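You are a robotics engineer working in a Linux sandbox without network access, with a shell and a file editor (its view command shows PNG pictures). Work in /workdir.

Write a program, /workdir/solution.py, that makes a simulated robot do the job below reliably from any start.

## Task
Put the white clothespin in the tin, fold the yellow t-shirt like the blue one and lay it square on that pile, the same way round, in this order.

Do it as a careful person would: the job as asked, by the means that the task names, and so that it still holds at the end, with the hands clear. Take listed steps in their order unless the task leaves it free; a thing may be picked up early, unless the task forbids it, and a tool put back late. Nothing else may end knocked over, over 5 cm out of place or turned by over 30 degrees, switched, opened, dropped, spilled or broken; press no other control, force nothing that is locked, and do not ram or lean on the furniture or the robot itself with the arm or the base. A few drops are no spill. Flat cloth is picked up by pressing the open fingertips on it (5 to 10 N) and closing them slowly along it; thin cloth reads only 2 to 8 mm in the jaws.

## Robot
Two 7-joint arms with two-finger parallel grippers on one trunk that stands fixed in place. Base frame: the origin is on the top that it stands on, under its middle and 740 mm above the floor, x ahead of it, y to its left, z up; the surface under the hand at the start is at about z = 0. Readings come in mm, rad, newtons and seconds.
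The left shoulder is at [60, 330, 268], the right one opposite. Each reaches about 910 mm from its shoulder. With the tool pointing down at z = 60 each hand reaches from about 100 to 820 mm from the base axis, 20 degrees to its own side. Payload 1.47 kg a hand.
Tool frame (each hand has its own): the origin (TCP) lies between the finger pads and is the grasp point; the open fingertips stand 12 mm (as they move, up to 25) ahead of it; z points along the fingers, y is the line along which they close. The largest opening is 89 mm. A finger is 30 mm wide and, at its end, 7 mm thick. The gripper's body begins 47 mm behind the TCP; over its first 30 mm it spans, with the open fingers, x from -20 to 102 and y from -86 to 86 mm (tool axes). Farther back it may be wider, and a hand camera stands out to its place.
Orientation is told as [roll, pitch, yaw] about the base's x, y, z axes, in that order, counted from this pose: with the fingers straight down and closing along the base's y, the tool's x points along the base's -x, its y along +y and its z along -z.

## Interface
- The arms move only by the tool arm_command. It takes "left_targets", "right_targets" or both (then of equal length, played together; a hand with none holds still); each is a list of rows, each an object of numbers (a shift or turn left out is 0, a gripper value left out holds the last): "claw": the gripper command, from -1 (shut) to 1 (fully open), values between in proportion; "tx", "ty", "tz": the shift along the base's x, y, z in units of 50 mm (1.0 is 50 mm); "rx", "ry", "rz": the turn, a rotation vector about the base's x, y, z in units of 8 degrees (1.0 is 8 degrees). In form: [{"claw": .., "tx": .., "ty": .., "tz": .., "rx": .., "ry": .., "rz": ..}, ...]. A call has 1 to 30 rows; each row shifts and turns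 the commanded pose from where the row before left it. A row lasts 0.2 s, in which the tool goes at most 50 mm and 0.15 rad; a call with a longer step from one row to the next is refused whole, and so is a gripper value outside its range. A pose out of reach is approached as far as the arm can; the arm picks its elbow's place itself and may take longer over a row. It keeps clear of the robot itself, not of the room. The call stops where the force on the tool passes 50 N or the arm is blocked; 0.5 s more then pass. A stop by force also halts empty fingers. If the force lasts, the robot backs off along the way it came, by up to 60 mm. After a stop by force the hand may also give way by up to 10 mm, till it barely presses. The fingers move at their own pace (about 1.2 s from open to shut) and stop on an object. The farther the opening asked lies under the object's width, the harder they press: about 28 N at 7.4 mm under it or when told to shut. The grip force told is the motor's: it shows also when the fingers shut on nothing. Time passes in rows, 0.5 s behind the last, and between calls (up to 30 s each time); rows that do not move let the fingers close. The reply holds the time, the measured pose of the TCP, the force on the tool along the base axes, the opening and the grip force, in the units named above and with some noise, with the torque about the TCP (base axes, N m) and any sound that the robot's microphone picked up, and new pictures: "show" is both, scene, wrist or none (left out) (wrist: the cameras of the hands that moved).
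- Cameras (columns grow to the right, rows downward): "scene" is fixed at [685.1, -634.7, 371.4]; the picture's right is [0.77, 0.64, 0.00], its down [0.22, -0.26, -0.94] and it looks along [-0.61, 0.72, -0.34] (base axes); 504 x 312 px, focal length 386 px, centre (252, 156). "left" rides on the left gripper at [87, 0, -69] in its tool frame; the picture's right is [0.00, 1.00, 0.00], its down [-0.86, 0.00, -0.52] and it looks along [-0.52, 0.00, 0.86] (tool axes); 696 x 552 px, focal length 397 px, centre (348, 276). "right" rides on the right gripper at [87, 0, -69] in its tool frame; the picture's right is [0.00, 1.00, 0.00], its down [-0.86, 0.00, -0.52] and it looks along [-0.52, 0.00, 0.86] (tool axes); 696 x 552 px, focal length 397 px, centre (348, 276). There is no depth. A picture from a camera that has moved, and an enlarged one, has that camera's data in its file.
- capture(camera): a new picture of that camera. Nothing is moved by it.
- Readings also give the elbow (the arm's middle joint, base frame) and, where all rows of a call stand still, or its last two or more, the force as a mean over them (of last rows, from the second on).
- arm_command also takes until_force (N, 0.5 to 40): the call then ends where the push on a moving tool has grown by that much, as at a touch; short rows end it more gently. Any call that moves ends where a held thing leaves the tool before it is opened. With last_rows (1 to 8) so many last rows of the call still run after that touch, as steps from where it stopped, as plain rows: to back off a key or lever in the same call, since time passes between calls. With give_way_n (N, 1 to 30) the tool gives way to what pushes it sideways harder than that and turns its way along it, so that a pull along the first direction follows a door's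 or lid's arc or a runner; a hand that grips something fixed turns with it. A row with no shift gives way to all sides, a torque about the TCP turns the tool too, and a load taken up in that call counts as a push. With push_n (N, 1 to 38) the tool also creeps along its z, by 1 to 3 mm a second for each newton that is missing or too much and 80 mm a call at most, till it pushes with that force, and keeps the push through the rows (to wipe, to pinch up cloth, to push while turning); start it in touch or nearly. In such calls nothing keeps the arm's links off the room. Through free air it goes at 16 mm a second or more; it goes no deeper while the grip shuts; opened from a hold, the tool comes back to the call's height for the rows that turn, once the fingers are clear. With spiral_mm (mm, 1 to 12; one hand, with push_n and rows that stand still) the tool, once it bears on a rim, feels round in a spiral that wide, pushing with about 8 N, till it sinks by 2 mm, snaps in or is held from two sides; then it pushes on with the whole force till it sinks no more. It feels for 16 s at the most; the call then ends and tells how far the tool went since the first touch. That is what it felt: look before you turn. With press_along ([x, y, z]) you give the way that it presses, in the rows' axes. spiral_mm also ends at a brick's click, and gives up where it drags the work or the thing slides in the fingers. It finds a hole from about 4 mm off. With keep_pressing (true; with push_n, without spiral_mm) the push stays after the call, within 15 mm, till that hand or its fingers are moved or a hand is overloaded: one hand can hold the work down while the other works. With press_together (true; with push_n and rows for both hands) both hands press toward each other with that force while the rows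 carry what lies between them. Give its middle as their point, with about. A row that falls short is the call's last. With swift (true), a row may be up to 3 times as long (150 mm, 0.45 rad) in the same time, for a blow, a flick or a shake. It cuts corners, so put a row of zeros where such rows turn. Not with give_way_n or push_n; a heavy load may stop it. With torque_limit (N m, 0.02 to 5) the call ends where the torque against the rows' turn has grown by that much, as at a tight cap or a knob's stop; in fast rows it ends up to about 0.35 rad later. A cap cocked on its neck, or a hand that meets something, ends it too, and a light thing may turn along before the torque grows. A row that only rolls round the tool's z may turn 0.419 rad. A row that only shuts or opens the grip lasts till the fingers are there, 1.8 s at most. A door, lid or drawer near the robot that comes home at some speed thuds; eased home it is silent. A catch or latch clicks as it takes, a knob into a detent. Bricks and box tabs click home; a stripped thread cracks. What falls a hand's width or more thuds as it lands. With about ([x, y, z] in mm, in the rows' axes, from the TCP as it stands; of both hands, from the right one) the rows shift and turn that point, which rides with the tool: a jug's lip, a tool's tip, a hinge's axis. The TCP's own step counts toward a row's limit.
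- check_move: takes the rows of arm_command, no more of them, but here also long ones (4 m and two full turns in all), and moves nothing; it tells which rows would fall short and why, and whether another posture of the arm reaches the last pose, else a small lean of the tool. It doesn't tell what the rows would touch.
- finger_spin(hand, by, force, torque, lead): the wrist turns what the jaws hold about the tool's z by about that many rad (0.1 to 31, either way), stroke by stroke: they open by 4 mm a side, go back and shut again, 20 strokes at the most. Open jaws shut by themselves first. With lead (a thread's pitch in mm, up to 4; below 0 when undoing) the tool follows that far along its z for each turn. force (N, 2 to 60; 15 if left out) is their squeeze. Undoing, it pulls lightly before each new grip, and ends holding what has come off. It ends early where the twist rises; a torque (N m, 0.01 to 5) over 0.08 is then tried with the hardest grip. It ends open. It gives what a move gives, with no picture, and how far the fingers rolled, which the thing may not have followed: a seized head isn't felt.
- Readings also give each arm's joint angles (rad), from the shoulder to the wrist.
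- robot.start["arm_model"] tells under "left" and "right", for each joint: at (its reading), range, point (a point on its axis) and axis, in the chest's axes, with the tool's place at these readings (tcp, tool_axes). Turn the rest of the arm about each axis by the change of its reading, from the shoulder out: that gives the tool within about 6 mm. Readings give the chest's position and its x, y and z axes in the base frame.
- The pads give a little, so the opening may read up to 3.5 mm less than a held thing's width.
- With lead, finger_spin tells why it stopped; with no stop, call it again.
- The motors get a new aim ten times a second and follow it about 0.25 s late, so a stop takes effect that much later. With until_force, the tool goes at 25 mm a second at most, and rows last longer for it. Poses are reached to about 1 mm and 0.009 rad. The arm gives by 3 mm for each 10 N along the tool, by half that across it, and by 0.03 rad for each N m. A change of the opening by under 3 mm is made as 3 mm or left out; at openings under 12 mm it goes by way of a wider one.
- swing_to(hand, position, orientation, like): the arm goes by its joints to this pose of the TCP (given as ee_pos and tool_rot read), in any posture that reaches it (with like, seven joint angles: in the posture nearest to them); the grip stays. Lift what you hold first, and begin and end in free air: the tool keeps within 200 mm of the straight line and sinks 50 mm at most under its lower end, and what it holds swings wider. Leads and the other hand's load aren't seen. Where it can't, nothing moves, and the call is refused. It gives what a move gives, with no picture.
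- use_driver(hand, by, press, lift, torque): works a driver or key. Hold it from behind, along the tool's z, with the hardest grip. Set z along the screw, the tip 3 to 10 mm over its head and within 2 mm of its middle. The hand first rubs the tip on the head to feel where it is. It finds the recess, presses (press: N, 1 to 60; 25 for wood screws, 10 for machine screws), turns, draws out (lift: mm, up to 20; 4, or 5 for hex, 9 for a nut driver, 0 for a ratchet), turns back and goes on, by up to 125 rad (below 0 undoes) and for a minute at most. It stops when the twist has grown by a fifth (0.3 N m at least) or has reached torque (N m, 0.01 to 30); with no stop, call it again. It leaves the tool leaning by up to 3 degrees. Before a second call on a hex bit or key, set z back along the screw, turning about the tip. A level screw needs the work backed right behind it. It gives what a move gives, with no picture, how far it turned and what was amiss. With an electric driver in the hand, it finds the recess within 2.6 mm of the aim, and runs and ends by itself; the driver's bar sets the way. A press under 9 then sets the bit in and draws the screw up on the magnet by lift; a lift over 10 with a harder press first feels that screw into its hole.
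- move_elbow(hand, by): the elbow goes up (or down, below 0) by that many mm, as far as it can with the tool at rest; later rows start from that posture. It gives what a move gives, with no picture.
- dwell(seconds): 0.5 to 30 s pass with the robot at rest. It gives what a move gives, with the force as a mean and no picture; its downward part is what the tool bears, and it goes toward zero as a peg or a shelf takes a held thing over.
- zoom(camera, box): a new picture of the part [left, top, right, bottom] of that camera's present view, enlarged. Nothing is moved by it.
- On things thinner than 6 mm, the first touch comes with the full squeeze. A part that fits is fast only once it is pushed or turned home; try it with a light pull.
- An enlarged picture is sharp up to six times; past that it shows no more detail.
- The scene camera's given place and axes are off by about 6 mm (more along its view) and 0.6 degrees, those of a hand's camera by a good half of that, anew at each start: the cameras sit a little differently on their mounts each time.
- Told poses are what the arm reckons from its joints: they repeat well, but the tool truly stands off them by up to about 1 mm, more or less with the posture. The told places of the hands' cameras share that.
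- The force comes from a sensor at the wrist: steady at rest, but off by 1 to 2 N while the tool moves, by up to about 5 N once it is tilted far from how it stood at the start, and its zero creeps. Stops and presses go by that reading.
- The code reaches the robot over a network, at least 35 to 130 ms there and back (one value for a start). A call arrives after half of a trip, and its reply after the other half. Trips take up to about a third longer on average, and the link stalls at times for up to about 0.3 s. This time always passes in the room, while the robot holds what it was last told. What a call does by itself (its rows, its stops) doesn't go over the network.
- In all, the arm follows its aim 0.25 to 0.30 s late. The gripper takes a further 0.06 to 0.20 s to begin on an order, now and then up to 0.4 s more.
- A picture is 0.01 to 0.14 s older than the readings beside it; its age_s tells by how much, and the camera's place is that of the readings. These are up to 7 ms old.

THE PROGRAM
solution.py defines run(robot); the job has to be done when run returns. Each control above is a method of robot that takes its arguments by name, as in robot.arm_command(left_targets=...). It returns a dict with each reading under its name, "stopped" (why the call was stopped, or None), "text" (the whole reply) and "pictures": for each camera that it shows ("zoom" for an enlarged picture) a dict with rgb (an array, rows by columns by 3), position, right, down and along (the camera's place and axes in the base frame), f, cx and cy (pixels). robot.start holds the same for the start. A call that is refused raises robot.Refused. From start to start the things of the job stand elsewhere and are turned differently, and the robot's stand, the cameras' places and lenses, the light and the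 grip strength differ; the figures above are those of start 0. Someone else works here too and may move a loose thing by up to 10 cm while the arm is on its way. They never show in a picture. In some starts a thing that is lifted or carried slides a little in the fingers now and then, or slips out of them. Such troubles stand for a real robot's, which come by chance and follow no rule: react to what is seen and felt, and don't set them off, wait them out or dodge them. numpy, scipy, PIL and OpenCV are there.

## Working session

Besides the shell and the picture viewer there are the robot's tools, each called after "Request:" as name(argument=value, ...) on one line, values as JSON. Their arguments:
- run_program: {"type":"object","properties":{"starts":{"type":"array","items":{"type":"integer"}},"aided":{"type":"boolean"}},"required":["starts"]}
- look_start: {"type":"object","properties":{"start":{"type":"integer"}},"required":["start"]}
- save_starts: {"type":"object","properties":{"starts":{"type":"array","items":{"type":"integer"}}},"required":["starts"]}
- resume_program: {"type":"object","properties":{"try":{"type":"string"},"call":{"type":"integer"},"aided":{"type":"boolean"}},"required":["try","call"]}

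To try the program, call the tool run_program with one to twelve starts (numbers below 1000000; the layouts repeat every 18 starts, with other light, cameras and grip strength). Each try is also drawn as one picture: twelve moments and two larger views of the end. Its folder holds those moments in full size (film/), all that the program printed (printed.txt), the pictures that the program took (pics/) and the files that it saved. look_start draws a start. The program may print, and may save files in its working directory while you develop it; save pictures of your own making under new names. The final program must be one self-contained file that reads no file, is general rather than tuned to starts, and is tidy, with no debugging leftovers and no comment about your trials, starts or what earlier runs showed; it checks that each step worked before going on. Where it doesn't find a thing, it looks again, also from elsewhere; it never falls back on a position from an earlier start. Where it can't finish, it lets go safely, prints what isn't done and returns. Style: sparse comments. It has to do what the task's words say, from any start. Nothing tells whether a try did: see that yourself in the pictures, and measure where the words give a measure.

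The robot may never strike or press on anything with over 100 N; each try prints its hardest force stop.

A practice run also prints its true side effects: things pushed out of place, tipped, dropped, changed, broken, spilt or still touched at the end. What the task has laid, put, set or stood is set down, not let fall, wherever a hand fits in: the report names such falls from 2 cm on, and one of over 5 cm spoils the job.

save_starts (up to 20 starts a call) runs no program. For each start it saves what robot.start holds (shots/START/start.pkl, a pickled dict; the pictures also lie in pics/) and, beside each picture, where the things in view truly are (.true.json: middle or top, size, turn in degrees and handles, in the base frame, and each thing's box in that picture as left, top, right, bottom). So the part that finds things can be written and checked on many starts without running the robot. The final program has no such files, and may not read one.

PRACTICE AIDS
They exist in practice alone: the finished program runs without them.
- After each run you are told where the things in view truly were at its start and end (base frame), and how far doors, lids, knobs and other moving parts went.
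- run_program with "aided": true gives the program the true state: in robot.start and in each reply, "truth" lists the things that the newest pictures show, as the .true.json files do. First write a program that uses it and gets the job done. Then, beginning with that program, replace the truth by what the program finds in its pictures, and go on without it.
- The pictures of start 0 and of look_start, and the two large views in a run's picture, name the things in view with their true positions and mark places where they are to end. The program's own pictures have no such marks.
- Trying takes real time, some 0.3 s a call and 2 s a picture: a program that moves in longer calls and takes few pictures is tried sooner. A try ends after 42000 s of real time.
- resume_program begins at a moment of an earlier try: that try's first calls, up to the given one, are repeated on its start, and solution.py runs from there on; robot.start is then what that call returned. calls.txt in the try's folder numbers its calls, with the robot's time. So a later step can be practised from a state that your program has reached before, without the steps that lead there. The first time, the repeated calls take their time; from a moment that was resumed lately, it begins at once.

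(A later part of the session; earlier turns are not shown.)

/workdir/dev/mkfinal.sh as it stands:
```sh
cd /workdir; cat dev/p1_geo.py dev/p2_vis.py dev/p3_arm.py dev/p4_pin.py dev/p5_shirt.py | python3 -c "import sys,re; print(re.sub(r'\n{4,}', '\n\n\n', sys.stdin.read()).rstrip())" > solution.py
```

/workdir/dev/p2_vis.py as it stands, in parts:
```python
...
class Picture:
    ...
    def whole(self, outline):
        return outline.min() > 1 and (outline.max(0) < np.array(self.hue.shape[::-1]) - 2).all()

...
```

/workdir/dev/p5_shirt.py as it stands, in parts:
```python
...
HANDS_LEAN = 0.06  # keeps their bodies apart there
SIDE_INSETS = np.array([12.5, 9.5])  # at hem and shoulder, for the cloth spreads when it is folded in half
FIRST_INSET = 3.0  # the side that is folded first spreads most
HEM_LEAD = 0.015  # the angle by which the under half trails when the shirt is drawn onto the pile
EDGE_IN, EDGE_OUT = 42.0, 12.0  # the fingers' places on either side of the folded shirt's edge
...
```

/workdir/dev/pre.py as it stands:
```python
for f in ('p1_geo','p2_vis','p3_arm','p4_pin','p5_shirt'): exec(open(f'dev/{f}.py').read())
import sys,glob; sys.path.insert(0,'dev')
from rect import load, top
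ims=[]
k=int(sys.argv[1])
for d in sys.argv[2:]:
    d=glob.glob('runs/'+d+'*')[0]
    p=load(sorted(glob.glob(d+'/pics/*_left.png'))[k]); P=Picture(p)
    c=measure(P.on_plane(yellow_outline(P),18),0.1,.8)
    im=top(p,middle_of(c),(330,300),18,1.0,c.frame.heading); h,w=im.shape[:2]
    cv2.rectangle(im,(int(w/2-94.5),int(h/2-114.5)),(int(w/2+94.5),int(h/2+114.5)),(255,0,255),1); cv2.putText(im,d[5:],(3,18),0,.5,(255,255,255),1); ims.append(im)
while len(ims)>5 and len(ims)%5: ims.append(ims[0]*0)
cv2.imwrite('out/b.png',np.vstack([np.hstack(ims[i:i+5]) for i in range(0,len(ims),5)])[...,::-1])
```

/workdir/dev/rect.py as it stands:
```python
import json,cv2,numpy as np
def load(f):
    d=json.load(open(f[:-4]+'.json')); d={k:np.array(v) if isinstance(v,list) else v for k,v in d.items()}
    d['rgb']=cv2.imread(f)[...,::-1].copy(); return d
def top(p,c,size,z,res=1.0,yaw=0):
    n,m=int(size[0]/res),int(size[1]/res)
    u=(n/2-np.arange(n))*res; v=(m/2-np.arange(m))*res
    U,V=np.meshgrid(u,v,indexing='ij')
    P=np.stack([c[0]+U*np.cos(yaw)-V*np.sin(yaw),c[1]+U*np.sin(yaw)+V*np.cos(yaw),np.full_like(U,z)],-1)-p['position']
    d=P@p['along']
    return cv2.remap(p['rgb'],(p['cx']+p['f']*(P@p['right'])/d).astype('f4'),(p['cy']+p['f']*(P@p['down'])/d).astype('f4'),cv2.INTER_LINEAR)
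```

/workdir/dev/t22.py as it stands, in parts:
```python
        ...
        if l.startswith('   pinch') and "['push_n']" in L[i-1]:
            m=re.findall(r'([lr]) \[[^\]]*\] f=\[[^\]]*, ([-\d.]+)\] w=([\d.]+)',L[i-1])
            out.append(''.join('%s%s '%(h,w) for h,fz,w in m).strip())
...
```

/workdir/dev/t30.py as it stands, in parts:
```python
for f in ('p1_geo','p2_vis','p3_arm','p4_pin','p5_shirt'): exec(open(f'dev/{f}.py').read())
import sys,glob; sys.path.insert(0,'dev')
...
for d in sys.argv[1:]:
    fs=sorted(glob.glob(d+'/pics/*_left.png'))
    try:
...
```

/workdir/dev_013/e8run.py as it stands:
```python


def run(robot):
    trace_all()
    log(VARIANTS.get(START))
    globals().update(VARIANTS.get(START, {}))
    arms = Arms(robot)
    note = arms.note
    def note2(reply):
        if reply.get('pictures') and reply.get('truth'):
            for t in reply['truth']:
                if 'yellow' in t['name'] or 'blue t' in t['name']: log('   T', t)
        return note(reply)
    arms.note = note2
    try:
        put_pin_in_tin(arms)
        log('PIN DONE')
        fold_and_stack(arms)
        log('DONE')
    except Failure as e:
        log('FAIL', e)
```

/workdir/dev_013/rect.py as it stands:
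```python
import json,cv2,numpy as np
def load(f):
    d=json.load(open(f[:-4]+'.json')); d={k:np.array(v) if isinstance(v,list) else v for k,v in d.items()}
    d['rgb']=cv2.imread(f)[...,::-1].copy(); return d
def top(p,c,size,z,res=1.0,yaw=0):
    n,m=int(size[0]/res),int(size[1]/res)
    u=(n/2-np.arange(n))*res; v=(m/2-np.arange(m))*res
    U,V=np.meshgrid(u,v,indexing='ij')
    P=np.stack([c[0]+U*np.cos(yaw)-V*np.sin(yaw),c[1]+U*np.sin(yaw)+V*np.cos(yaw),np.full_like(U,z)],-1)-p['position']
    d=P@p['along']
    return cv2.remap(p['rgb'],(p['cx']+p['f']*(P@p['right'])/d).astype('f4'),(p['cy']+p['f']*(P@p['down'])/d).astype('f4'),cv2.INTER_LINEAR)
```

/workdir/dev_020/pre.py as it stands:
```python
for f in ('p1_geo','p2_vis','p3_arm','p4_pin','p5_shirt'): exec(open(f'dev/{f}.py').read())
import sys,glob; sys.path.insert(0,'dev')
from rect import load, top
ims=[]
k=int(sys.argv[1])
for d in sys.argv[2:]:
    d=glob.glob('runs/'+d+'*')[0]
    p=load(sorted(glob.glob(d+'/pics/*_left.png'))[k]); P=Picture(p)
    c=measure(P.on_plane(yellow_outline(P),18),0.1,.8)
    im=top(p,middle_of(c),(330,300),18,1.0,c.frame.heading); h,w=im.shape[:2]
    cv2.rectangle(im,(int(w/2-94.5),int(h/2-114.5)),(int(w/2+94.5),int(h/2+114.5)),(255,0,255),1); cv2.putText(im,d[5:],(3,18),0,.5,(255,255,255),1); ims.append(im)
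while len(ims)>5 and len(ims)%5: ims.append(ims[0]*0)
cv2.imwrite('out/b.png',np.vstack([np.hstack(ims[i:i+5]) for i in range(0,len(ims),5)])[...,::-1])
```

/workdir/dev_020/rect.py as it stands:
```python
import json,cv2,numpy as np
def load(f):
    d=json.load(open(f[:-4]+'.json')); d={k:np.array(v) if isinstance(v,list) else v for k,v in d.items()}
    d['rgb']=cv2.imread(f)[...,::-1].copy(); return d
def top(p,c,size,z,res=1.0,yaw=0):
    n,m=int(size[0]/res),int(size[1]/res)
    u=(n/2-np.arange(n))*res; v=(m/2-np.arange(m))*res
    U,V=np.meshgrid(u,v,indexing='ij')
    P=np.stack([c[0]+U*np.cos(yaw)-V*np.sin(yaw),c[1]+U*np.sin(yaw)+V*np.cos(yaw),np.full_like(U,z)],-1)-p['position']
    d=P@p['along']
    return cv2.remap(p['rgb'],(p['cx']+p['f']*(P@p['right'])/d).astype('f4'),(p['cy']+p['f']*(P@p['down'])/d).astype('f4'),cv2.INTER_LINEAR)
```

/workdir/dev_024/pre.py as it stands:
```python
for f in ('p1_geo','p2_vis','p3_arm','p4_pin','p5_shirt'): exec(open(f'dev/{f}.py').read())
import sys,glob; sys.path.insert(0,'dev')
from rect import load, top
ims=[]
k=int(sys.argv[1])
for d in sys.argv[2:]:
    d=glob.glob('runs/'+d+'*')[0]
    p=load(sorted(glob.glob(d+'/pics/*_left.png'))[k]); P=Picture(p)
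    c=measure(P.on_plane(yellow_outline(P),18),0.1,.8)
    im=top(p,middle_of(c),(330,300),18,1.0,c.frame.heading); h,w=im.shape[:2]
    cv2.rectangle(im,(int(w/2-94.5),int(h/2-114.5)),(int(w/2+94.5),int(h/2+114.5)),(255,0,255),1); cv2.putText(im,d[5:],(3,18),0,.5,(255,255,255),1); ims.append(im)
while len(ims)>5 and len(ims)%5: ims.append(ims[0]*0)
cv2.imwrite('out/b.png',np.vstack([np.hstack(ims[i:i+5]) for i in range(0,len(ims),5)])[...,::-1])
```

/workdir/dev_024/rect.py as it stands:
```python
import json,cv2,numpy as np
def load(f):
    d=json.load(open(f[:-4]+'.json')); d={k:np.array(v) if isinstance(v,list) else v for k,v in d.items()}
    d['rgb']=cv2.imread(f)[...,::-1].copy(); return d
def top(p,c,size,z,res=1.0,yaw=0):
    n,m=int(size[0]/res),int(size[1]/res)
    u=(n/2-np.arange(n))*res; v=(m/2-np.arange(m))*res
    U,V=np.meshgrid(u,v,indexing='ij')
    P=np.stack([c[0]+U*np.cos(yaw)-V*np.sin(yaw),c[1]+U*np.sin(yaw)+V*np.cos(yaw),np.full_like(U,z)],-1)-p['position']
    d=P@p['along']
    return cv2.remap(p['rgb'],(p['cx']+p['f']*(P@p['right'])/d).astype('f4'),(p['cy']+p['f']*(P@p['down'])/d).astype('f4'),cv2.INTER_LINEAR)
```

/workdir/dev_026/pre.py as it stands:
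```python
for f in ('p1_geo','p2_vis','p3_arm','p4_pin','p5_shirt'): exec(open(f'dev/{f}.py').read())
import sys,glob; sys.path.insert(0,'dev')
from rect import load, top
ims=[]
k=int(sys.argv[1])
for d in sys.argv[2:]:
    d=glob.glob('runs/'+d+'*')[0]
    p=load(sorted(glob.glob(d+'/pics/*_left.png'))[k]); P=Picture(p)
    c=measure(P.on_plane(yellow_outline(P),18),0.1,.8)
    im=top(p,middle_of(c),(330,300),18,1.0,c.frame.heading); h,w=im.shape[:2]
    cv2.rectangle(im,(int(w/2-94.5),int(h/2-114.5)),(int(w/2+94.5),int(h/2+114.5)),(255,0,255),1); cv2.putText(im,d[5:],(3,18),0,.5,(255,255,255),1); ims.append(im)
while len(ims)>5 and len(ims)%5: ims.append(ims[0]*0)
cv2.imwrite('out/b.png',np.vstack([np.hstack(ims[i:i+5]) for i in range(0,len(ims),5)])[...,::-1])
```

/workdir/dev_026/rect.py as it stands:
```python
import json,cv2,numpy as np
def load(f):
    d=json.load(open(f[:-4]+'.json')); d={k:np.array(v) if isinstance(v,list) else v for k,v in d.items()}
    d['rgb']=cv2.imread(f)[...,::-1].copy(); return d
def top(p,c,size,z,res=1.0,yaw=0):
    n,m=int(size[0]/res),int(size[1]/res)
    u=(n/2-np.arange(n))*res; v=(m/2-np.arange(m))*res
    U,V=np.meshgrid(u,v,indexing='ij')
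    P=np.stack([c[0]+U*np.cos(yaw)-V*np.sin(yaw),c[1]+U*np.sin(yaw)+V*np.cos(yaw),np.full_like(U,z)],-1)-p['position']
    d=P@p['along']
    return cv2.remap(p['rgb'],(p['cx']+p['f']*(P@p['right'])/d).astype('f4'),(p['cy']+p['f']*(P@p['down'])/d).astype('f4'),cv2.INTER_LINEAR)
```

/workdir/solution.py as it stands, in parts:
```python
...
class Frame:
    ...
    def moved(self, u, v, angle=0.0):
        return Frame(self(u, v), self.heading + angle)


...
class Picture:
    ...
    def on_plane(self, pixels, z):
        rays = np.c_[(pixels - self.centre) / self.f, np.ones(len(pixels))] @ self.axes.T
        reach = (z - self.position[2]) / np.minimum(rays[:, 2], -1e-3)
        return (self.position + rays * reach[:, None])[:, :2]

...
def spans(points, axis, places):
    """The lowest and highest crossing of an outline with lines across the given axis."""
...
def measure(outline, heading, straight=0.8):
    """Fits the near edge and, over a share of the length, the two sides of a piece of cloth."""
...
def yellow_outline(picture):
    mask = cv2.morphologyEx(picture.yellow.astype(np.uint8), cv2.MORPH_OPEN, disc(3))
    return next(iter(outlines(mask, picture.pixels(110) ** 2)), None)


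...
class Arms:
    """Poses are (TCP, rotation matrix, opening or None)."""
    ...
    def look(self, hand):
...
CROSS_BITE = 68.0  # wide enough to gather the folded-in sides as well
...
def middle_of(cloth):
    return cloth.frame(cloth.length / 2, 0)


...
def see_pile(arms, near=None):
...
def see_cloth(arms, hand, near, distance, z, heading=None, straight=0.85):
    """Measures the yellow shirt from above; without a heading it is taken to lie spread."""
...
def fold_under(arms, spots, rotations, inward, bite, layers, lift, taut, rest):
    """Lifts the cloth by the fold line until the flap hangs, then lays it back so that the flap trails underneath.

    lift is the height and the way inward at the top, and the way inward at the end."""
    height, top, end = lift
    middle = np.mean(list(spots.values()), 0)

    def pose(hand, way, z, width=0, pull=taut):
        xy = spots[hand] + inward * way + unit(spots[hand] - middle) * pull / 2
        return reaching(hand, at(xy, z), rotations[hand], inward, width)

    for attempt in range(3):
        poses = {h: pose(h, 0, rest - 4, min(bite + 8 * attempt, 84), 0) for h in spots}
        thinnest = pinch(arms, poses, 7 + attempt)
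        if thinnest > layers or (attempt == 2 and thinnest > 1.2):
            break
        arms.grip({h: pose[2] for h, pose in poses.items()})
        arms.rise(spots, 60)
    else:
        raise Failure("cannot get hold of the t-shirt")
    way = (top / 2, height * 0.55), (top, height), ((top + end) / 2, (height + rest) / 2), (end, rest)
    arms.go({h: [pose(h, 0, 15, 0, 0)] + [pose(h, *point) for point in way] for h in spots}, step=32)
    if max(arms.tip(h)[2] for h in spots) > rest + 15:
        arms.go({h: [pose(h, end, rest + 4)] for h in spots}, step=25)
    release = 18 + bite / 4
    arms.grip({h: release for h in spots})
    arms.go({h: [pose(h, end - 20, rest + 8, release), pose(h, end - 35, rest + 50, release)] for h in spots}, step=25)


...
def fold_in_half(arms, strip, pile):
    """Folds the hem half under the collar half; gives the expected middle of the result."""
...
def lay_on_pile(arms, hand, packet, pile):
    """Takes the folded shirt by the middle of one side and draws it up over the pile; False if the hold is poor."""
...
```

View /workdir/out/b.png

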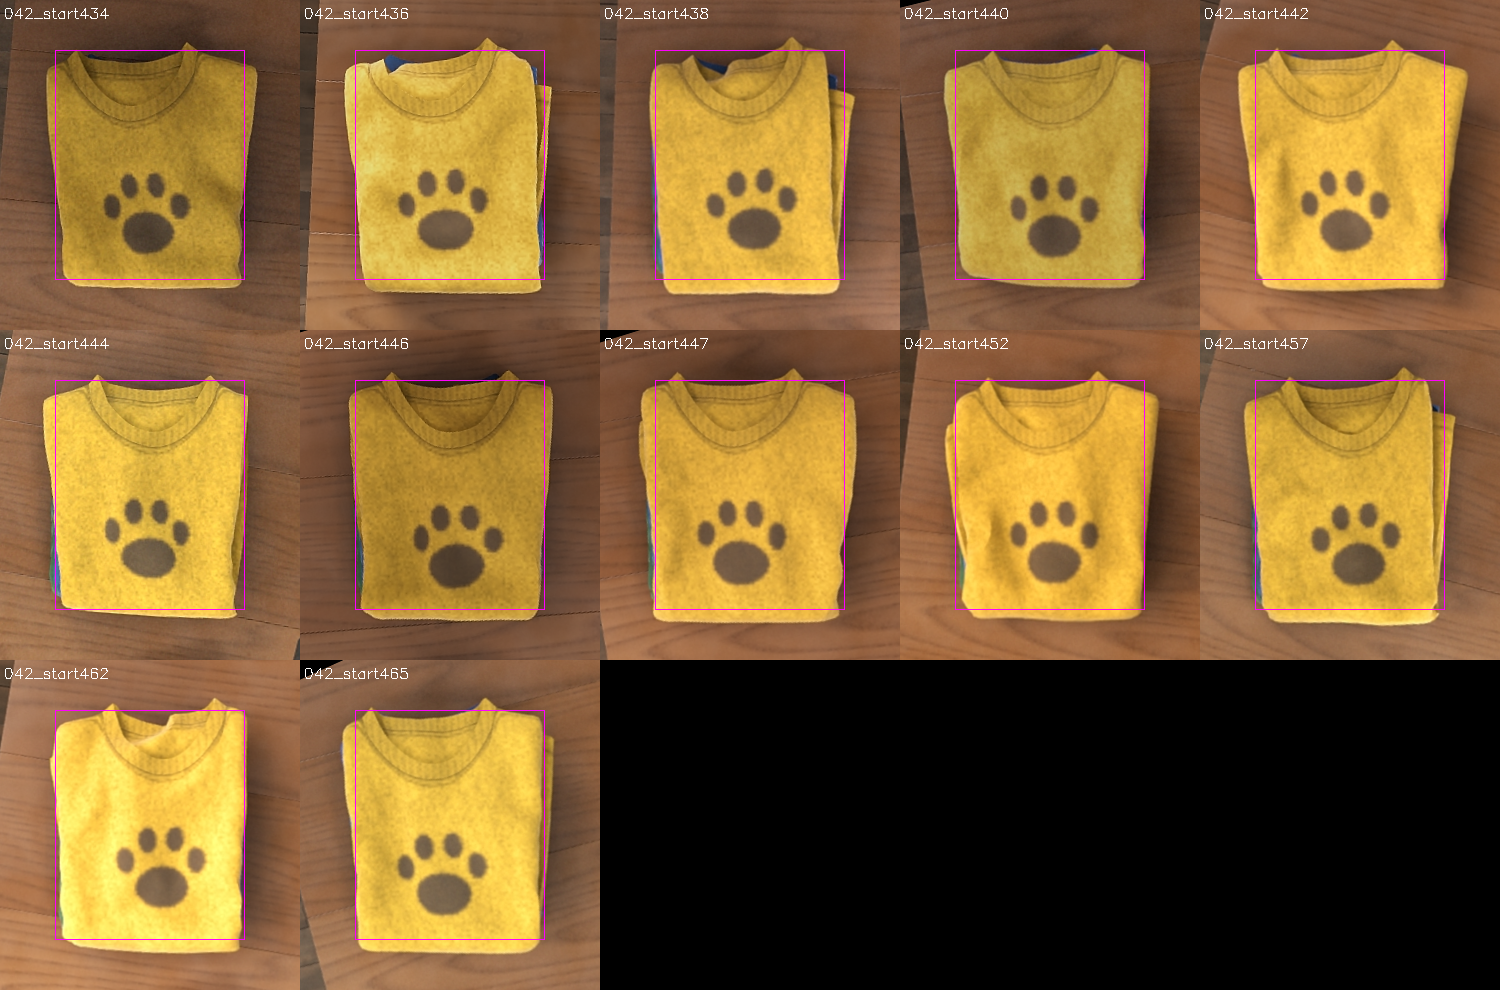

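```bash
cd /workdir && sed -i 's/^SIDE_INSETS = np.array(\[12.5, 9.5\])/SIDE_INSETS = np.array([10.0, 6.0])/; s/^HEM_LEAD = 0.015 /HEM_LEAD = 0.03 /' dev/p5_shirt.py && sh dev/mkfinal.sh; for r in $(ls runs | cut -c1-3 | sort -u); do f=$(ls -d runs/${r}_* | head -1)/solution.py; n=$(ls -d runs/${r}_* | wc -l); [ -f $f ] && echo "$r n=$n $(grep -A3 -h '^VARIANTS' $f | tr '\n' ' ' | cut -c1-230) | $(grep -h 'way\] for h in spots' $f | grep -o 'step=[A-Za-z0-9_]*') $(grep -h 'fold_under(arms, spots, rotations, crease' $f | cut -c45-130)"; done; cat dev/e8run.py | head -40
```

```text
003 n=1  |  
004 n=3  |  
005 n=7  |  
006 n=12  |  
007 n=1  |  
008 n=1  |  
009 n=1  |  
010 n=4  |  
012 n=6  |  
013 n=12 VARIANTS = {57: dict(CROSS_BITE=78.), 71: dict(EDGE_ROLL=.26), 64: dict(DRAG_HEIGHT=130.), 60: dict(CROSS_BITE=60.), 62: dict(NEAR_INSET=4.), 67: dict(EDGE_IN=34., EDGE_ROLL=.24), 58: dict(CROSS_INSET=32.), 61: dict(EDGE_SHARE=.42 |  
014 n=7  |  
015 n=4  |  
016 n=4  |  
017 n=1  |  
018 n=1  |  
019 n=1  |  
020 n=12 VARIANTS = {s: dict(EDGE_SHARE=.55) for s in (93, 103, 105)}   _run = run  |  
021 n=1  |  
022 n=1  |  
023 n=12 VARIANTS = {}   _run = run  |  e.ahead, CROSS_BITE, 5.7, (u + 21 - CROSS_BITE / 2, u - 14, -30), 3, 12)
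024 n=1  |  e.ahead, CROSS_BITE, 5.7, (u + 21 - CROSS_BITE / 2, u - 14, -30), 3, 12)
025 n=12  | step=32 e.ahead, CROSS_BITE, 5.7, (u + 21 - CROSS_BITE / 2, u - 14, -30), 3, 12)
026 n=12  | step=32 e.ahead, CROSS_BITE, 5.7, (u + 21 - CROSS_BITE / 2, u - 14, -30), 3, 12)
027 n=12  | step=32 e.ahead, CROSS_BITE, 5.7, (u + 21 - CROSS_BITE / 2, u - 14, -30), 3, 12)
028 n=1  | step=32 e.ahead, CROSS_BITE, 5.7, (u + 21 - CROSS_BITE / 2, u - 14, -30), 3, 12)
029 n=1  | step=32 e.ahead, CROSS_BITE, 5.7, (u + 21 - CROSS_BITE / 2, u - 14, -30), 3, 12)
030 n=4  |  
031 n=3  |  
032 n=1  | step=32 e.ahead, CROSS_BITE, 5.7, (u + 21 - CROSS_BITE / 2, u - 14, -30), 3, 12)
033 n=12  | step=32 e.ahead, CROSS_BITE, 5.7, (u + 21 - CROSS_BITE / 2, u - 14, -30), 3, 12)
034 n=1  | step=32 e.ahead, CROSS_BITE, 5.7, (u + 21 - CROSS_BITE / 2, u - 14, -30), 3, 12)
035 n=1  | step=32 e.ahead, CROSS_BITE, 5.7, (u + 21 - CROSS_BITE / 2, u - 14, -30), 3, 12)
036 n=1  | step=32 e.ahead, CROSS_BITE, 5.7, (u + 21 - CROSS_BITE / 2, u - 14, -30), 3, 12)
037 n=12 VARIANTS = {s: dict(FORCE_RETRY=True) for s in (339, 341, 324, 331)} FORCE_RETRY = False _pinch = pinch   | step=32 e.ahead, CROSS_BITE, 5.7, (u + 21 - CROSS_BITE / 2, u - 14, -30), 3, 12)
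038 n=12 VARIANTS = {}   _run = run  | step=32 e.ahead, CROSS_BITE, 5.7, (u + 21 - CROSS_BITE / 2, u - 14, -30), 3, 12)
039 n=1  | step=32 e.ahead, CROSS_BITE, 5.7, (u + 21 - CROSS_BITE / 2, u - 14, -30), 3, 12)
040 n=12  | step=32 e.ahead, CROSS_BITE, 5.7, (u + 21 - CROSS_BITE / 2, u - 14, -30), 3, 12)
041 n=12  | step=32 e.ahead, CROSS_BITE, 5.7, (u + 21 - CROSS_BITE / 2, u - 14, -30), 3, 12)
042 n=12  | step=32 e.ahead, CROSS_BITE, 5.7, (u + 21 - CROSS_BITE / 2, u - 14, -30), 3, 12)


_run = run


def run(robot):
    trace_all()
    log(VARIANTS.get(START))
    globals().update(VARIANTS.get(START, {}))
    note = Arms.note
    def note2(self, reply):
        if reply.get('pictures') and reply.get('truth'):
            for t in reply['truth']:
                if 'yellow' in t['name'] or 'blue t' in t['name']: log('   T', t)
        return note(self, reply)
    Arms.note = note2
    oe = overlap_error
    def oe2(a, b):
        r = oe(a, b); log('   overlap_error %.1f' % r); return r
    globals()['overlap_error'] = oe2
    _run(robot)
    log('END')
```

```bash
cd /workdir && for r in 041_start426 041_start416 041_start429 042_start442 040_start402 040_start411 041_start410 041_start405; do echo "$r $(grep capture runs/$r/calls.txt | tail -6 | cut -d' ' -f1 | tr '\n' ' ')"; done
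cat > dev/e20run.py <<'EOF'


def run(robot):
    import json
    q = json.load(open('/workdir/dev/queue.json'))
    var = q.pop(0)
    json.dump(q, open('/workdir/dev/queue.json', 'w'))
    globals().update(var)
    out = [json.dumps(var)]
    w = lambda c, us: np.diff(spans(c.outline, 0, us))[:, 0].round().astype(int).tolist()
    arms = Arms(robot)
    picture = arms.look("left")
    strip = measure(picture.on_plane(yellow_outline(picture), 5), 0.12, 0.85)
    out.append('strip %s' % w(strip, [30, 215, 380]))
    fake = strip._replace(frame=strip.frame.moved(0, 400))
    near = fold_in_half(arms, strip, fake)
    packet = see_cloth(arms, "left", near, 400, 15, strip.frame.heading)
    out.append('packet %s max %.0f len %.0f' % (w(packet, [30, 110, 175]), np.ptp(packet.outline[:, 1]), packet.length))
    if DRAG:
        pile = see_pile(arms, packet.frame(110, 390))
        hand = "left"
        packet = see_cloth(arms, hand, middle_of(packet), 360, 18, packet.frame.heading, 0.8)
        lay_on_pile(arms, hand, packet, pile)
        fin = see_cloth(arms, hand, middle_of(pile), 360, 60, packet.frame.heading, 0.8)
        out.append('final %s max %.0f len %.0f' % (w(fin, [30, 110, 175]), np.ptp(fin.outline[:, 1]), fin.length))
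    print(' | '.join(out))
EOF
cat > dev/mk20.sh <<'EOF'
cd /workdir
python3 - <<'PY'
s=''.join(open(f'dev/{f}.py').read() for f in ('p1_geo','p2_vis','p3_arm','p4_pin','p5_shirt'))
a="for point in way] for h in spots}, step=32)"
assert a in s
s=s.replace(a,"for point in way] for h in spots}, step=STEP, **({'swift': True} if STEP > 50 else {}))")
a="(u + 21 - CROSS_BITE / 2, u - 14, -30), 3, 12)"
assert a in s
s=s.replace(a,"(u + 21 - CROSS_BITE / 2 + DH, u - 14 + DT, -30 + DE), TAUT, 12)")
s+="\nSTEP, DH, DT, DE, TAUT, DRAG = 32, 0, 0, 0, 3, False\n"+open('dev/e20run.py').read()
open('solution.py','w').write(s)
PY
EOF
sh dev/mk20.sh; python3 -m py_compile solution.py && echo '[{},{"STEP":49},{"STEP":90},{"DH":-22,"DT":10},{"CROSS_INSET":17},{"TAUT":-8}]' > dev/queue.json; grep -l queue.json dev/*.py
```

```text
041_start426 64 77 91 94 97 117 
041_start416 56 70 84 87 90 110 
041_start429 53 67 81 84 87 107 
042_start442 53 67 81 84 87 107 
040_start402 65 78 92 95 98 117 
040_start411 53 67 81 84 87 106 
041_start410 66 83 97 100 103 122 
041_start405 59 72 86 89 92 112 
dev/e20run.py
dev/e5.py
```

Request:
resume_program(try="041_start416", call=68)

```text
start 416: the program ran to its end; ended at 158 s after 18 calls; force stops 0; side effects: none; picture: runs/043_start416/film.png
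truly, at the start (base frame, mm): white clothespin middle [119.0, 121.0, 8.0], turned -5.0 degrees; tin top [117.0, 619.0, 4.0], turned -117.0 degrees; yellow t-shirt middle [416.0, 261.0, 2.0], its own corners (two of the hem, then the upper outer ends) [[166.0, 398.0, 2.0], [207.0, 67.0, 2.0], [561.0, 24.0, 3.0], [500.0, 525.0, 3.0]], the middle of its top edge [618.0, 285.0, 2.0], 100% lying open; drinking disc middle [375.0, -143.0, 11.0], turned -90.0 degrees; spout cup middle [235.0, -78.0, 14.0], turned -90.0 degrees; folded blue t-shirt middle [455.0, 662.0, 31.0], turned -82.0 degrees; folded green t-shirt middle [455.0, 671.0, 10.0], turned -84.0 degrees; pump cover middle [220.0, -152.0, 15.0], turned -90.0 degrees; pump motor middle [225.0, -215.0, 11.0], turned -90.0 degrees; red tin middle [117.0, 619.0, 18.0], turned -117.0 degrees
truly, at the end (base frame, mm): white clothespin middle [108.0, 622.0, 12.0], turned -118.0 degrees; tin top [117.0, 619.0, 4.0], turned -117.0 degrees; yellow t-shirt middle [469.0, 155.0, 18.0], its own corners (two of the hem, then the upper outer ends) [[350.0, 146.0, 4.0], [357.0, 140.0, 2.0], [506.0, 158.0, 29.0], [470.0, 191.0, 26.0]], the middle of its top edge [550.0, 154.0, 9.0], 24% lying open; fountain bowl middle [310.0, -350.0, 30.0], turned -90.0 degrees; fountain leaflet middle [604.0, -400.0, 133.0], turned -90.0 degrees; filter holder middle [375.0, -560.0, 11.0], turned -65.0 degrees; foam sleeve middle [225.0, -563.0, 13.0], turned -90.0 degrees; pump motor middle [225.0, -215.0, 11.0], turned -90.0 degrees; spout cup middle [235.0, -78.0, 14.0], turned -90.0 degrees; drinking disc middle [375.0, -143.0, 11.0], turned -90.0 degrees; pump cover middle [220.0, -152.0, 15.0], turned -90.0 degrees; charcoal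 cartridge middle [225.0, -642.0, 8.0], turned -90.0 degrees
{} | strip [194, 147, 0] | packet [159, 183, 162] max 189 len 208
```

```bash
cd /workdir && sed -n 67,71p runs/041_start416/calls.txt; echo '[{},{"STEP":49},{"STEP":90},{"DH":-22,"DT":10},{"CROSS_INSET":17},{"TAUT":-8}]' > dev/queue.json
```

```text
67 124.2 s arm_command
68 124.2 s check_move
69 128.0 s arm_command
70 128.0 s capture
71 133.4 s arm_command
```

Request:
resume_program(try="041_start416", call=69)

```text
start 416: the program ran to its end; ended at 162 s after 15 calls; force stops 0; side effects: none; picture: runs/044_start416/film.png
truly, at the start (base frame, mm): white clothespin middle [119.0, 121.0, 8.0], turned -5.0 degrees; tin top [117.0, 619.0, 4.0], turned -117.0 degrees; yellow t-shirt middle [416.0, 261.0, 2.0], its own corners (two of the hem, then the upper outer ends) [[166.0, 398.0, 2.0], [207.0, 67.0, 2.0], [561.0, 24.0, 3.0], [500.0, 525.0, 3.0]], the middle of its top edge [618.0, 285.0, 2.0], 100% lying open; drinking disc middle [375.0, -143.0, 11.0], turned -90.0 degrees; spout cup middle [235.0, -78.0, 14.0], turned -90.0 degrees; folded blue t-shirt middle [455.0, 662.0, 31.0], turned -82.0 degrees; folded green t-shirt middle [455.0, 671.0, 10.0], turned -84.0 degrees; pump cover middle [220.0, -152.0, 15.0], turned -90.0 degrees; pump motor middle [225.0, -215.0, 11.0], turned -90.0 degrees; red tin middle [117.0, 619.0, 18.0], turned -117.0 degrees
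truly, at the end (base frame, mm): white clothespin middle [108.0, 622.0, 12.0], turned -118.0 degrees; tin top [117.0, 619.0, 4.0], turned -117.0 degrees; yellow t-shirt middle [449.0, 146.0, 13.0], its own corners (two of the hem, then the upper outer ends) [[533.0, 169.0, 23.0], [548.0, 146.0, 11.0], [500.0, 155.0, 19.0], [478.0, 185.0, 12.0]], the middle of its top edge [558.0, 160.0, 9.0], 26% lying open; fountain bowl middle [310.0, -350.0, 30.0], turned -90.0 degrees; fountain leaflet middle [604.0, -400.0, 133.0], turned -90.0 degrees; filter holder middle [375.0, -560.0, 11.0], turned -65.0 degrees; foam sleeve middle [225.0, -563.0, 13.0], turned -90.0 degrees; pump motor middle [225.0, -215.0, 11.0], turned -90.0 degrees; drinking disc middle [375.0, -143.0, 11.0], turned -90.0 degrees; pump cover middle [220.0, -152.0, 15.0], turned -90.0 degrees; spout cup middle [235.0, -78.0, 14.0], turned -90.0 degrees; charcoal cartridge middle [225.0, -642.0, 8.0], turned -90.0 degrees
{} | strip [150, 164, 164] | packet [167, 170, 179] max 184 len 223
```

Request:
resume_program(try="041_start416", call=69)

```text
start 416: the program ran to its end; ended at 160 s after 15 calls; force stops 0; side effects: none; picture: runs/045_start416/film.png
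truly, at the start (base frame, mm): white clothespin middle [119.0, 121.0, 8.0], turned -5.0 degrees; tin top [117.0, 619.0, 4.0], turned -117.0 degrees; yellow t-shirt middle [416.0, 261.0, 2.0], its own corners (two of the hem, then the upper outer ends) [[166.0, 398.0, 2.0], [207.0, 67.0, 2.0], [561.0, 24.0, 3.0], [500.0, 525.0, 3.0]], the middle of its top edge [618.0, 285.0, 2.0], 100% lying open; drinking disc middle [375.0, -143.0, 11.0], turned -90.0 degrees; spout cup middle [235.0, -78.0, 14.0], turned -90.0 degrees; folded blue t-shirt middle [455.0, 662.0, 31.0], turned -82.0 degrees; folded green t-shirt middle [455.0, 671.0, 10.0], turned -84.0 degrees; pump cover middle [220.0, -152.0, 15.0], turned -90.0 degrees; pump motor middle [225.0, -215.0, 11.0], turned -90.0 degrees; red tin middle [117.0, 619.0, 18.0], turned -117.0 degrees
truly, at the end (base frame, mm): white clothespin middle [108.0, 622.0, 12.0], turned -118.0 degrees; tin top [117.0, 619.0, 4.0], turned -117.0 degrees; yellow t-shirt middle [453.0, 147.0, 13.0], its own corners (two of the hem, then the upper outer ends) [[538.0, 173.0, 22.0], [554.0, 147.0, 11.0], [503.0, 157.0, 17.0], [480.0, 187.0, 12.0]], the middle of its top edge [558.0, 162.0, 5.0], 26% lying open; fountain bowl middle [310.0, -350.0, 30.0], turned -90.0 degrees; fountain leaflet middle [604.0, -400.0, 133.0], turned -90.0 degrees; filter holder middle [375.0, -560.0, 11.0], turned -65.0 degrees; foam sleeve middle [225.0, -563.0, 13.0], turned -90.0 degrees; pump motor middle [225.0, -215.0, 11.0], turned -90.0 degrees; drinking disc middle [375.0, -143.0, 11.0], turned -90.0 degrees; pump cover middle [220.0, -152.0, 15.0], turned -90.0 degrees; spout cup middle [235.0, -78.0, 14.0], turned -90.0 degrees; charcoal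 cartridge middle [225.0, -642.0, 8.0], turned -90.0 degrees
{"STEP": 49} | strip [150, 164, 164] | packet [167, 172, 180] max 184 len 224
```

Request:
resume_program(try="041_start416", call=69)

```text
start 416: the program ran to its end; ended at 159 s after 15 calls; force stops 0; side effects: none; picture: runs/046_start416/film.png
truly, at the start (base frame, mm): white clothespin middle [119.0, 121.0, 8.0], turned -5.0 degrees; tin top [117.0, 619.0, 4.0], turned -117.0 degrees; yellow t-shirt middle [416.0, 261.0, 2.0], its own corners (two of the hem, then the upper outer ends) [[166.0, 398.0, 2.0], [207.0, 67.0, 2.0], [561.0, 24.0, 3.0], [500.0, 525.0, 3.0]], the middle of its top edge [618.0, 285.0, 2.0], 100% lying open; drinking disc middle [375.0, -143.0, 11.0], turned -90.0 degrees; spout cup middle [235.0, -78.0, 14.0], turned -90.0 degrees; folded blue t-shirt middle [455.0, 662.0, 31.0], turned -82.0 degrees; folded green t-shirt middle [455.0, 671.0, 10.0], turned -84.0 degrees; pump cover middle [220.0, -152.0, 15.0], turned -90.0 degrees; pump motor middle [225.0, -215.0, 11.0], turned -90.0 degrees; red tin middle [117.0, 619.0, 18.0], turned -117.0 degrees
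truly, at the end (base frame, mm): white clothespin middle [108.0, 622.0, 12.0], turned -118.0 degrees; tin top [117.0, 619.0, 4.0], turned -117.0 degrees; yellow t-shirt middle [457.0, 147.0, 13.0], its own corners (two of the hem, then the upper outer ends) [[552.0, 182.0, 8.0], [558.0, 136.0, 8.0], [510.0, 158.0, 15.0], [482.0, 186.0, 14.0]], the middle of its top edge [562.0, 166.0, 2.0], 26% lying open; fountain bowl middle [310.0, -350.0, 30.0], turned -90.0 degrees; fountain leaflet middle [604.0, -400.0, 133.0], turned -90.0 degrees; filter holder middle [375.0, -560.0, 11.0], turned -65.0 degrees; foam sleeve middle [225.0, -563.0, 13.0], turned -90.0 degrees; pump motor middle [225.0, -215.0, 11.0], turned -90.0 degrees; drinking disc middle [375.0, -143.0, 11.0], turned -90.0 degrees; pump cover middle [220.0, -152.0, 15.0], turned -90.0 degrees; spout cup middle [235.0, -78.0, 14.0], turned -90.0 degrees; charcoal cartridge middle [225.0, -642.0, 8.0], turned -90.0 degrees
{"STEP": 90} | strip [150, 164, 164] | packet [167, 169, 182] max 184 len 224
```

Request:
resume_program(try="041_start416", call=69)

```text
start 416: the program ran to its end; ended at 162 s after 15 calls; force stops 0; side effects: none; picture: runs/047_start416/film.png
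truly, at the start (base frame, mm): white clothespin middle [119.0, 121.0, 8.0], turned -5.0 degrees; tin top [117.0, 619.0, 4.0], turned -117.0 degrees; yellow t-shirt middle [416.0, 261.0, 2.0], its own corners (two of the hem, then the upper outer ends) [[166.0, 398.0, 2.0], [207.0, 67.0, 2.0], [561.0, 24.0, 3.0], [500.0, 525.0, 3.0]], the middle of its top edge [618.0, 285.0, 2.0], 100% lying open; drinking disc middle [375.0, -143.0, 11.0], turned -90.0 degrees; spout cup middle [235.0, -78.0, 14.0], turned -90.0 degrees; folded blue t-shirt middle [455.0, 662.0, 31.0], turned -82.0 degrees; folded green t-shirt middle [455.0, 671.0, 10.0], turned -84.0 degrees; pump cover middle [220.0, -152.0, 15.0], turned -90.0 degrees; pump motor middle [225.0, -215.0, 11.0], turned -90.0 degrees; red tin middle [117.0, 619.0, 18.0], turned -117.0 degrees
truly, at the end (base frame, mm): white clothespin middle [108.0, 622.0, 12.0], turned -118.0 degrees; tin top [117.0, 619.0, 4.0], turned -117.0 degrees; yellow t-shirt middle [448.0, 147.0, 15.0], its own corners (two of the hem, then the upper outer ends) [[495.0, 161.0, 1.0], [512.0, 153.0, 2.0], [499.0, 157.0, 23.0], [473.0, 189.0, 15.0]], the middle of its top edge [551.0, 163.0, 2.0], 25% lying open; fountain bowl middle [310.0, -350.0, 30.0], turned -90.0 degrees; fountain leaflet middle [604.0, -400.0, 133.0], turned -90.0 degrees; filter holder middle [375.0, -560.0, 11.0], turned -65.0 degrees; foam sleeve middle [225.0, -563.0, 13.0], turned -90.0 degrees; pump motor middle [225.0, -215.0, 11.0], turned -90.0 degrees; drinking disc middle [375.0, -143.0, 11.0], turned -90.0 degrees; pump cover middle [220.0, -152.0, 15.0], turned -90.0 degrees; spout cup middle [235.0, -78.0, 14.0], turned -90.0 degrees; charcoal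 cartridge middle [225.0, -642.0, 8.0], turned -90.0 degrees
{"DH": -22, "DT": 10} | strip [150, 164, 164] | packet [167, 169, 175] max 184 len 218
```

Request:
resume_program(try="041_start416", call=69)

```text
start 416: the program ran to its end; ended at 160 s after 15 calls; force stops 0; side effects: none; picture: runs/048_start416/film.png
truly, at the start (base frame, mm): white clothespin middle [119.0, 121.0, 8.0], turned -5.0 degrees; tin top [117.0, 619.0, 4.0], turned -117.0 degrees; yellow t-shirt middle [416.0, 261.0, 2.0], its own corners (two of the hem, then the upper outer ends) [[166.0, 398.0, 2.0], [207.0, 67.0, 2.0], [561.0, 24.0, 3.0], [500.0, 525.0, 3.0]], the middle of its top edge [618.0, 285.0, 2.0], 100% lying open; drinking disc middle [375.0, -143.0, 11.0], turned -90.0 degrees; spout cup middle [235.0, -78.0, 14.0], turned -90.0 degrees; folded blue t-shirt middle [455.0, 662.0, 31.0], turned -82.0 degrees; folded green t-shirt middle [455.0, 671.0, 10.0], turned -84.0 degrees; pump cover middle [220.0, -152.0, 15.0], turned -90.0 degrees; pump motor middle [225.0, -215.0, 11.0], turned -90.0 degrees; red tin middle [117.0, 619.0, 18.0], turned -117.0 degrees
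truly, at the end (base frame, mm): white clothespin middle [108.0, 622.0, 12.0], turned -118.0 degrees; tin top [117.0, 619.0, 4.0], turned -117.0 degrees; yellow t-shirt middle [458.0, 148.0, 13.0], its own corners (two of the hem, then the upper outer ends) [[541.0, 175.0, 23.0], [561.0, 138.0, 9.0], [513.0, 158.0, 19.0], [490.0, 191.0, 10.0]], the middle of its top edge [559.0, 167.0, 3.0], 26% lying open; fountain bowl middle [310.0, -350.0, 30.0], turned -90.0 degrees; fountain leaflet middle [604.0, -400.0, 133.0], turned -90.0 degrees; filter holder middle [375.0, -560.0, 11.0], turned -65.0 degrees; foam sleeve middle [225.0, -563.0, 13.0], turned -90.0 degrees; pump motor middle [225.0, -215.0, 11.0], turned -90.0 degrees; drinking disc middle [375.0, -143.0, 11.0], turned -90.0 degrees; pump cover middle [220.0, -152.0, 15.0], turned -90.0 degrees; spout cup middle [235.0, -78.0, 14.0], turned -90.0 degrees; charcoal cartridge middle [225.0, -642.0, 8.0], turned -90.0 degrees
{"CROSS_INSET": 17} | strip [150, 164, 164] | packet [166, 173, 190] max 192 len 224
```

Request:
resume_program(try="041_start416", call=69)

```text
start 416: the program ran to its end; ended at 161 s after 15 calls; force stops 0; side effects: none; picture: runs/049_start416/film.png
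truly, at the start (base frame, mm): white clothespin middle [119.0, 121.0, 8.0], turned -5.0 degrees; tin top [117.0, 619.0, 4.0], turned -117.0 degrees; yellow t-shirt middle [416.0, 261.0, 2.0], its own corners (two of the hem, then the upper outer ends) [[166.0, 398.0, 2.0], [207.0, 67.0, 2.0], [561.0, 24.0, 3.0], [500.0, 525.0, 3.0]], the middle of its top edge [618.0, 285.0, 2.0], 100% lying open; drinking disc middle [375.0, -143.0, 11.0], turned -90.0 degrees; spout cup middle [235.0, -78.0, 14.0], turned -90.0 degrees; folded blue t-shirt middle [455.0, 662.0, 31.0], turned -82.0 degrees; folded green t-shirt middle [455.0, 671.0, 10.0], turned -84.0 degrees; pump cover middle [220.0, -152.0, 15.0], turned -90.0 degrees; pump motor middle [225.0, -215.0, 11.0], turned -90.0 degrees; red tin middle [117.0, 619.0, 18.0], turned -117.0 degrees
truly, at the end (base frame, mm): white clothespin middle [108.0, 622.0, 12.0], turned -118.0 degrees; tin top [117.0, 619.0, 4.0], turned -117.0 degrees; yellow t-shirt middle [447.0, 149.0, 13.0], its own corners (two of the hem, then the upper outer ends) [[539.0, 174.0, 10.0], [544.0, 155.0, 12.0], [498.0, 165.0, 19.0], [475.0, 193.0, 11.0]], the middle of its top edge [557.0, 165.0, 3.0], 26% lying open; fountain bowl middle [310.0, -350.0, 30.0], turned -90.0 degrees; fountain leaflet middle [604.0, -400.0, 133.0], turned -90.0 degrees; filter holder middle [375.0, -560.0, 11.0], turned -65.0 degrees; foam sleeve middle [225.0, -563.0, 13.0], turned -90.0 degrees; pump motor middle [225.0, -215.0, 11.0], turned -90.0 degrees; drinking disc middle [375.0, -143.0, 11.0], turned -90.0 degrees; pump cover middle [220.0, -152.0, 15.0], turned -90.0 degrees; spout cup middle [235.0, -78.0, 14.0], turned -90.0 degrees; charcoal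 cartridge middle [225.0, -642.0, 8.0], turned -90.0 degrees
{"TAUT": -8} | strip [150, 164, 164] | packet [160, 168, 176] max 182 len 225
```

```bash
cd /workdir && ls runs/038_start362; grep -n -i "pinch" runs/038_start362/log.txt | head -8 | cut -c1-200; python3 dev/t17.py $(ls -d runs/037* runs/038* | grep -v 367) | head -23 | cut -c1-100 > /tmp/w.txt; for d in $(ls -d runs/037* runs/038* | grep -v 367); do s=${d#*_}; echo "$(grep "^$s " /tmp/w.txt | sed 's/pile [0-9]* //')"; done | head -3; sed -n 1,60p dev/e7.py
```

```text
calls.txt
film
film.png
log.txt
pics
printed.txt
solution.py
48:   pinch .
61:   pinch .
76:   pinch .
96:   pinch .
start308     L2  strip 154 156 158 156 161 159  packet 164 180 195  final 164 176 189  max 
start309     L3  strip 157 159 162 160 164 164  packet 162 173 186  final 159 173 185  max 
start311     L5  strip 157 160 164 163 167 168  packet 169 175 190  final 168 178 193  max 


def trace_all():
    import functools
    def short(x):
        if isinstance(x, Frame): return 'F(%.0f,%.0f,%.0f)' % (*x.origin, math.degrees(x.heading))
        if isinstance(x, Tin): return 'Tin(%s %.0fx%.0f lane %.0f)' % (short(x.frame), *x[1:])
        if isinstance(x, Cloth): return 'Cloth(%s %.0fx%.0f v %.0f..%.0f)' % (short(x.frame), x.length, x.width, x.outline[:, 1].min(), x.outline[:, 1].max())
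        if isinstance(x, (bool, np.bool_, type(None), str)): return str(x)
        return '.'
    def wrap_fn(name):
        f = globals()[name]
        def g(*a, **k):
            r = f(*a, **k); log('  ', name, short(r)); return r
        globals()[name] = g
    for n in ('find_pin', 'find_tin', 'find_pile', 'find_blue', 'find_yellow', 'pick_pin', 'set_pin_down', 'pin_is_in_tin', 'see_cloth', 'pinch'):
        if n in globals(): wrap_fn(n)
    cmd, play, reach = Arms.command, Arms.play, Arms.can_reach
    def command(self, rows, **o):
        r = cmd(self, rows, **o); s = self.state
        log('%.1f' % s['t'], 'w%.0f' % (time.time() - T0), list(o) or '', (s['stopped'] or '')[:80], *['%s %s f=%s w=%.1f' % (h[0], self.tip(h).round().astype(int).tolist(), s[h + '_contact_force'], self.width(h)) for h in rows]); return r
    def play2(self, paths, **o):
        r = play(self, paths, **o)
        if not r and not o: log('   SHORT', self.state['stopped'], self.state['text'][-420:].replace('\n', ' | '), [np.round(p[-1][0]).tolist() for p in paths.values()])
        return r
    Arms.command, Arms.play = command, play2
    wd = way_down
    def way_down2(arms, hand, frame, floor, held, **kw):
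        n = [0]
        def cr(h, poses): n[0] += 1; return reach(arms, h, poses)
        arms.can_reach = cr
        r = wd(arms, hand, frame, floor, held, **kw); del arms.can_reach
        log('   way_down', hand, short(frame), 'checks', n[0], r and 'heading %.0f pitch %.2f roll %.2f' % (math.degrees(bearing(r[0][1][:, 0])), math.asin(r[0][1][2, 0]), math.asin(r[0][1][2, 1])))
        return r
    globals()['way_down'] = way_down2
```

```bash
cd /workdir && cat > dev/t31.py <<'EOF'
for f in ('p1_geo','p2_vis','p3_arm','p4_pin','p5_shirt'): exec(open(f'dev/{f}.py').read())
import sys,glob,re; sys.path.insert(0,'dev')
from rect import load
rows=[]
for d in sys.argv[1:]:
    L=open(d+'/log.txt').read().split('\n')
    idx=[i for i,l in enumerate(L) if l.strip().startswith('pinch')]
    two=[i for i in idx if L[i-1].count('w=')==2]
    i=two[-1]
    ws=[[float(x) for x in re.findall(r'w=([\d.]+)',L[k])] for k in (i-1,i+1)]
    fs=sorted(glob.glob(d+'/pics/*_left.png'))
    strip=pk=None
    for p in [Picture(load(f)) for f in fs[-9:-1]]:
        o=yellow_outline(p)
        if o is None or not p.whole(o): continue
        c=measure(p.on_plane(o,5),0.12,.85)
        if c.length>400 and np.ptp(c.outline[:,1])<230: strip=c
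        if c.length<280 and pk is None: pk=measure(p.on_plane(o,15),0.12,.8)
    w=lambda c,us: np.diff(spans(c.outline,0,us))[:,0]
    s=w(strip,[215,300,380]); k=w(pk,[30,110,175])
    rows.append((k[1]-s[1],k[2]-s[2],*ws[0],*ws[1],d[9:]))
for r in sorted(rows): print('mid +%2.0f shoulder +%2.0f  bites %.1f %.1f  after %.1f %.1f %s'%r)
EOF
python3 dev/t31.py $(ls -d runs/037* runs/038* | grep -v 367)
```

```text
mid + 7 shoulder +13  bites 8.4 7.3  after 8.4 7.3 start341
mid + 8 shoulder + 9  bites 6.4 8.0  after 6.0 7.6 start352
mid + 8 shoulder +10  bites 7.9 7.6  after 7.9 7.6 start316
mid + 9 shoulder +21  bites 7.8 7.8  after 7.8 7.8 start372
mid +10 shoulder +18  bites 8.4 8.8  after 8.4 8.8 start377
mid +11 shoulder +17  bites 7.6 7.6  after 7.6 7.6 start370
mid +11 shoulder +12  bites 9.2 8.0  after 9.2 8.3 start339
mid +11 shoulder +30  bites 8.4 7.2  after 8.4 7.2 start388
mid +12 shoulder +21  bites 7.9 7.9  after 7.9 7.9 start311
mid +12 shoulder +19  bites 7.7 7.0  after 7.7 7.0 start321
mid +12 shoulder +19  bites 8.4 7.7  after 8.8 7.9 start361
mid +12 shoulder +22  bites 8.9 7.3  after 8.9 7.3 start309
mid +14 shoulder +21  bites 8.0 7.6  after 8.0 7.6 start334
mid +14 shoulder +28  bites 8.4 8.4  after 8.8 8.4 start360
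mid +14 shoulder +19  bites 7.1 7.6  after 7.1 7.6 start375
mid +14 shoulder +27  bites 7.6 8.0  after 7.6 7.2 start363
mid +15 shoulder +23  bites 8.0 7.1  after 8.0 7.1 start324
mid +15 shoulder +25  bites 8.4 9.1  after 8.4 9.1 start376
mid +16 shoulder +21  bites 7.2 9.1  after 7.2 9.1 start323
mid +16 shoulder +23  bites 6.7 6.7  after 7.2 6.7 start331
mid +17 shoulder +24  bites 7.2 8.8  after 6.8 8.8 start393
mid +24 shoulder +35  bites 8.0 7.0  after 8.0 7.0 start308
mid +25 shoulder +39  bites 7.9 7.7  after 7.9 7.2 start362
```

```bash
cd /workdir && python3 dev/pre.py -2 037_start308 038_start362 041_start416 041_start429 041_start426 044_start416 046_start416 047_start416 048_start416 049_start416 2>&1 | tail -1; cp out/b.png out/b1.png; python3 dev/pre.py -2 037_start308 038_start362 041_start416 041_start429 041_start426; cp out/b.png out/b1.png; python3 dev/pre.py -1 044_start416 046_start416 047_start416 048_start416 049_start416; python3 -c "
import cv2,numpy as np
cv2.imwrite('out/b.png',np.vstack([cv2.imread('out/b1.png'),cv2.imread('out/b.png')]))"
```

```text
(no output)
```

View /workdir/out/b.png

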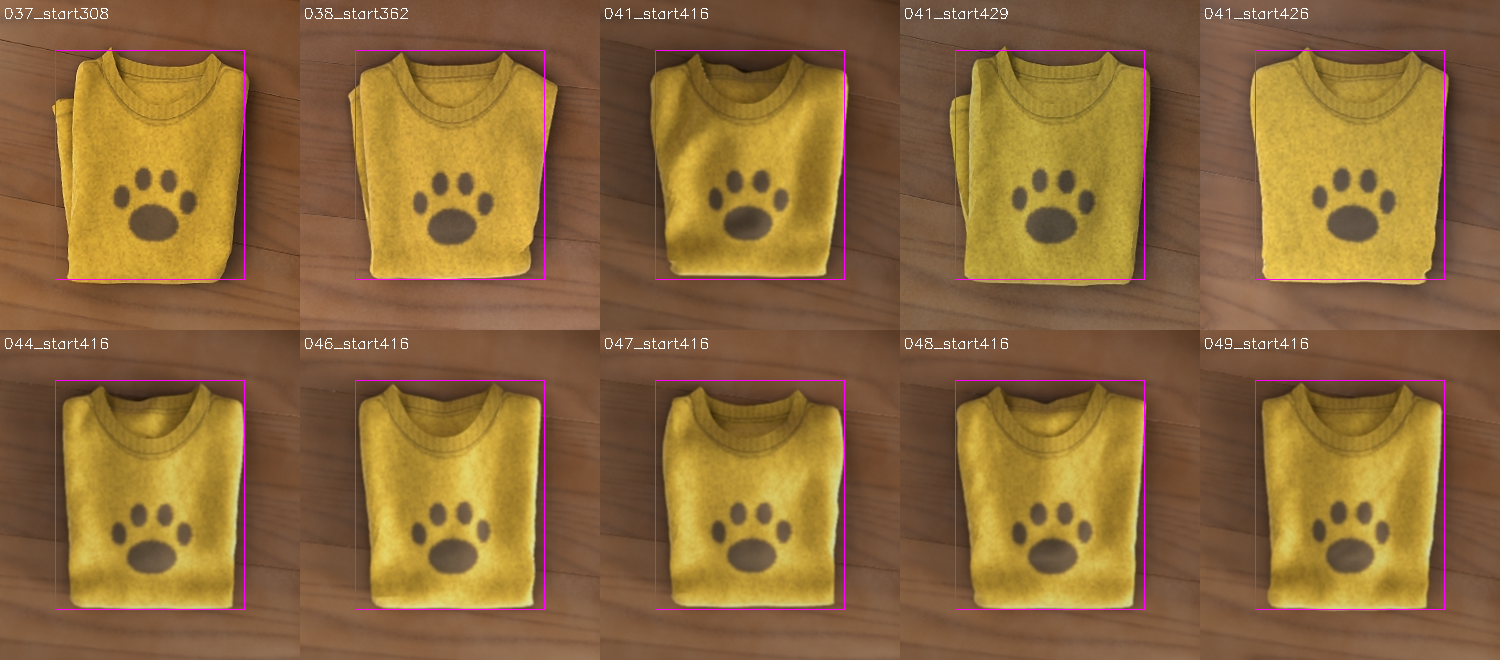

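```bash
cd /workdir && echo '[{},{},{},{}]' > dev/queue.json
```

```text
(no output)
```

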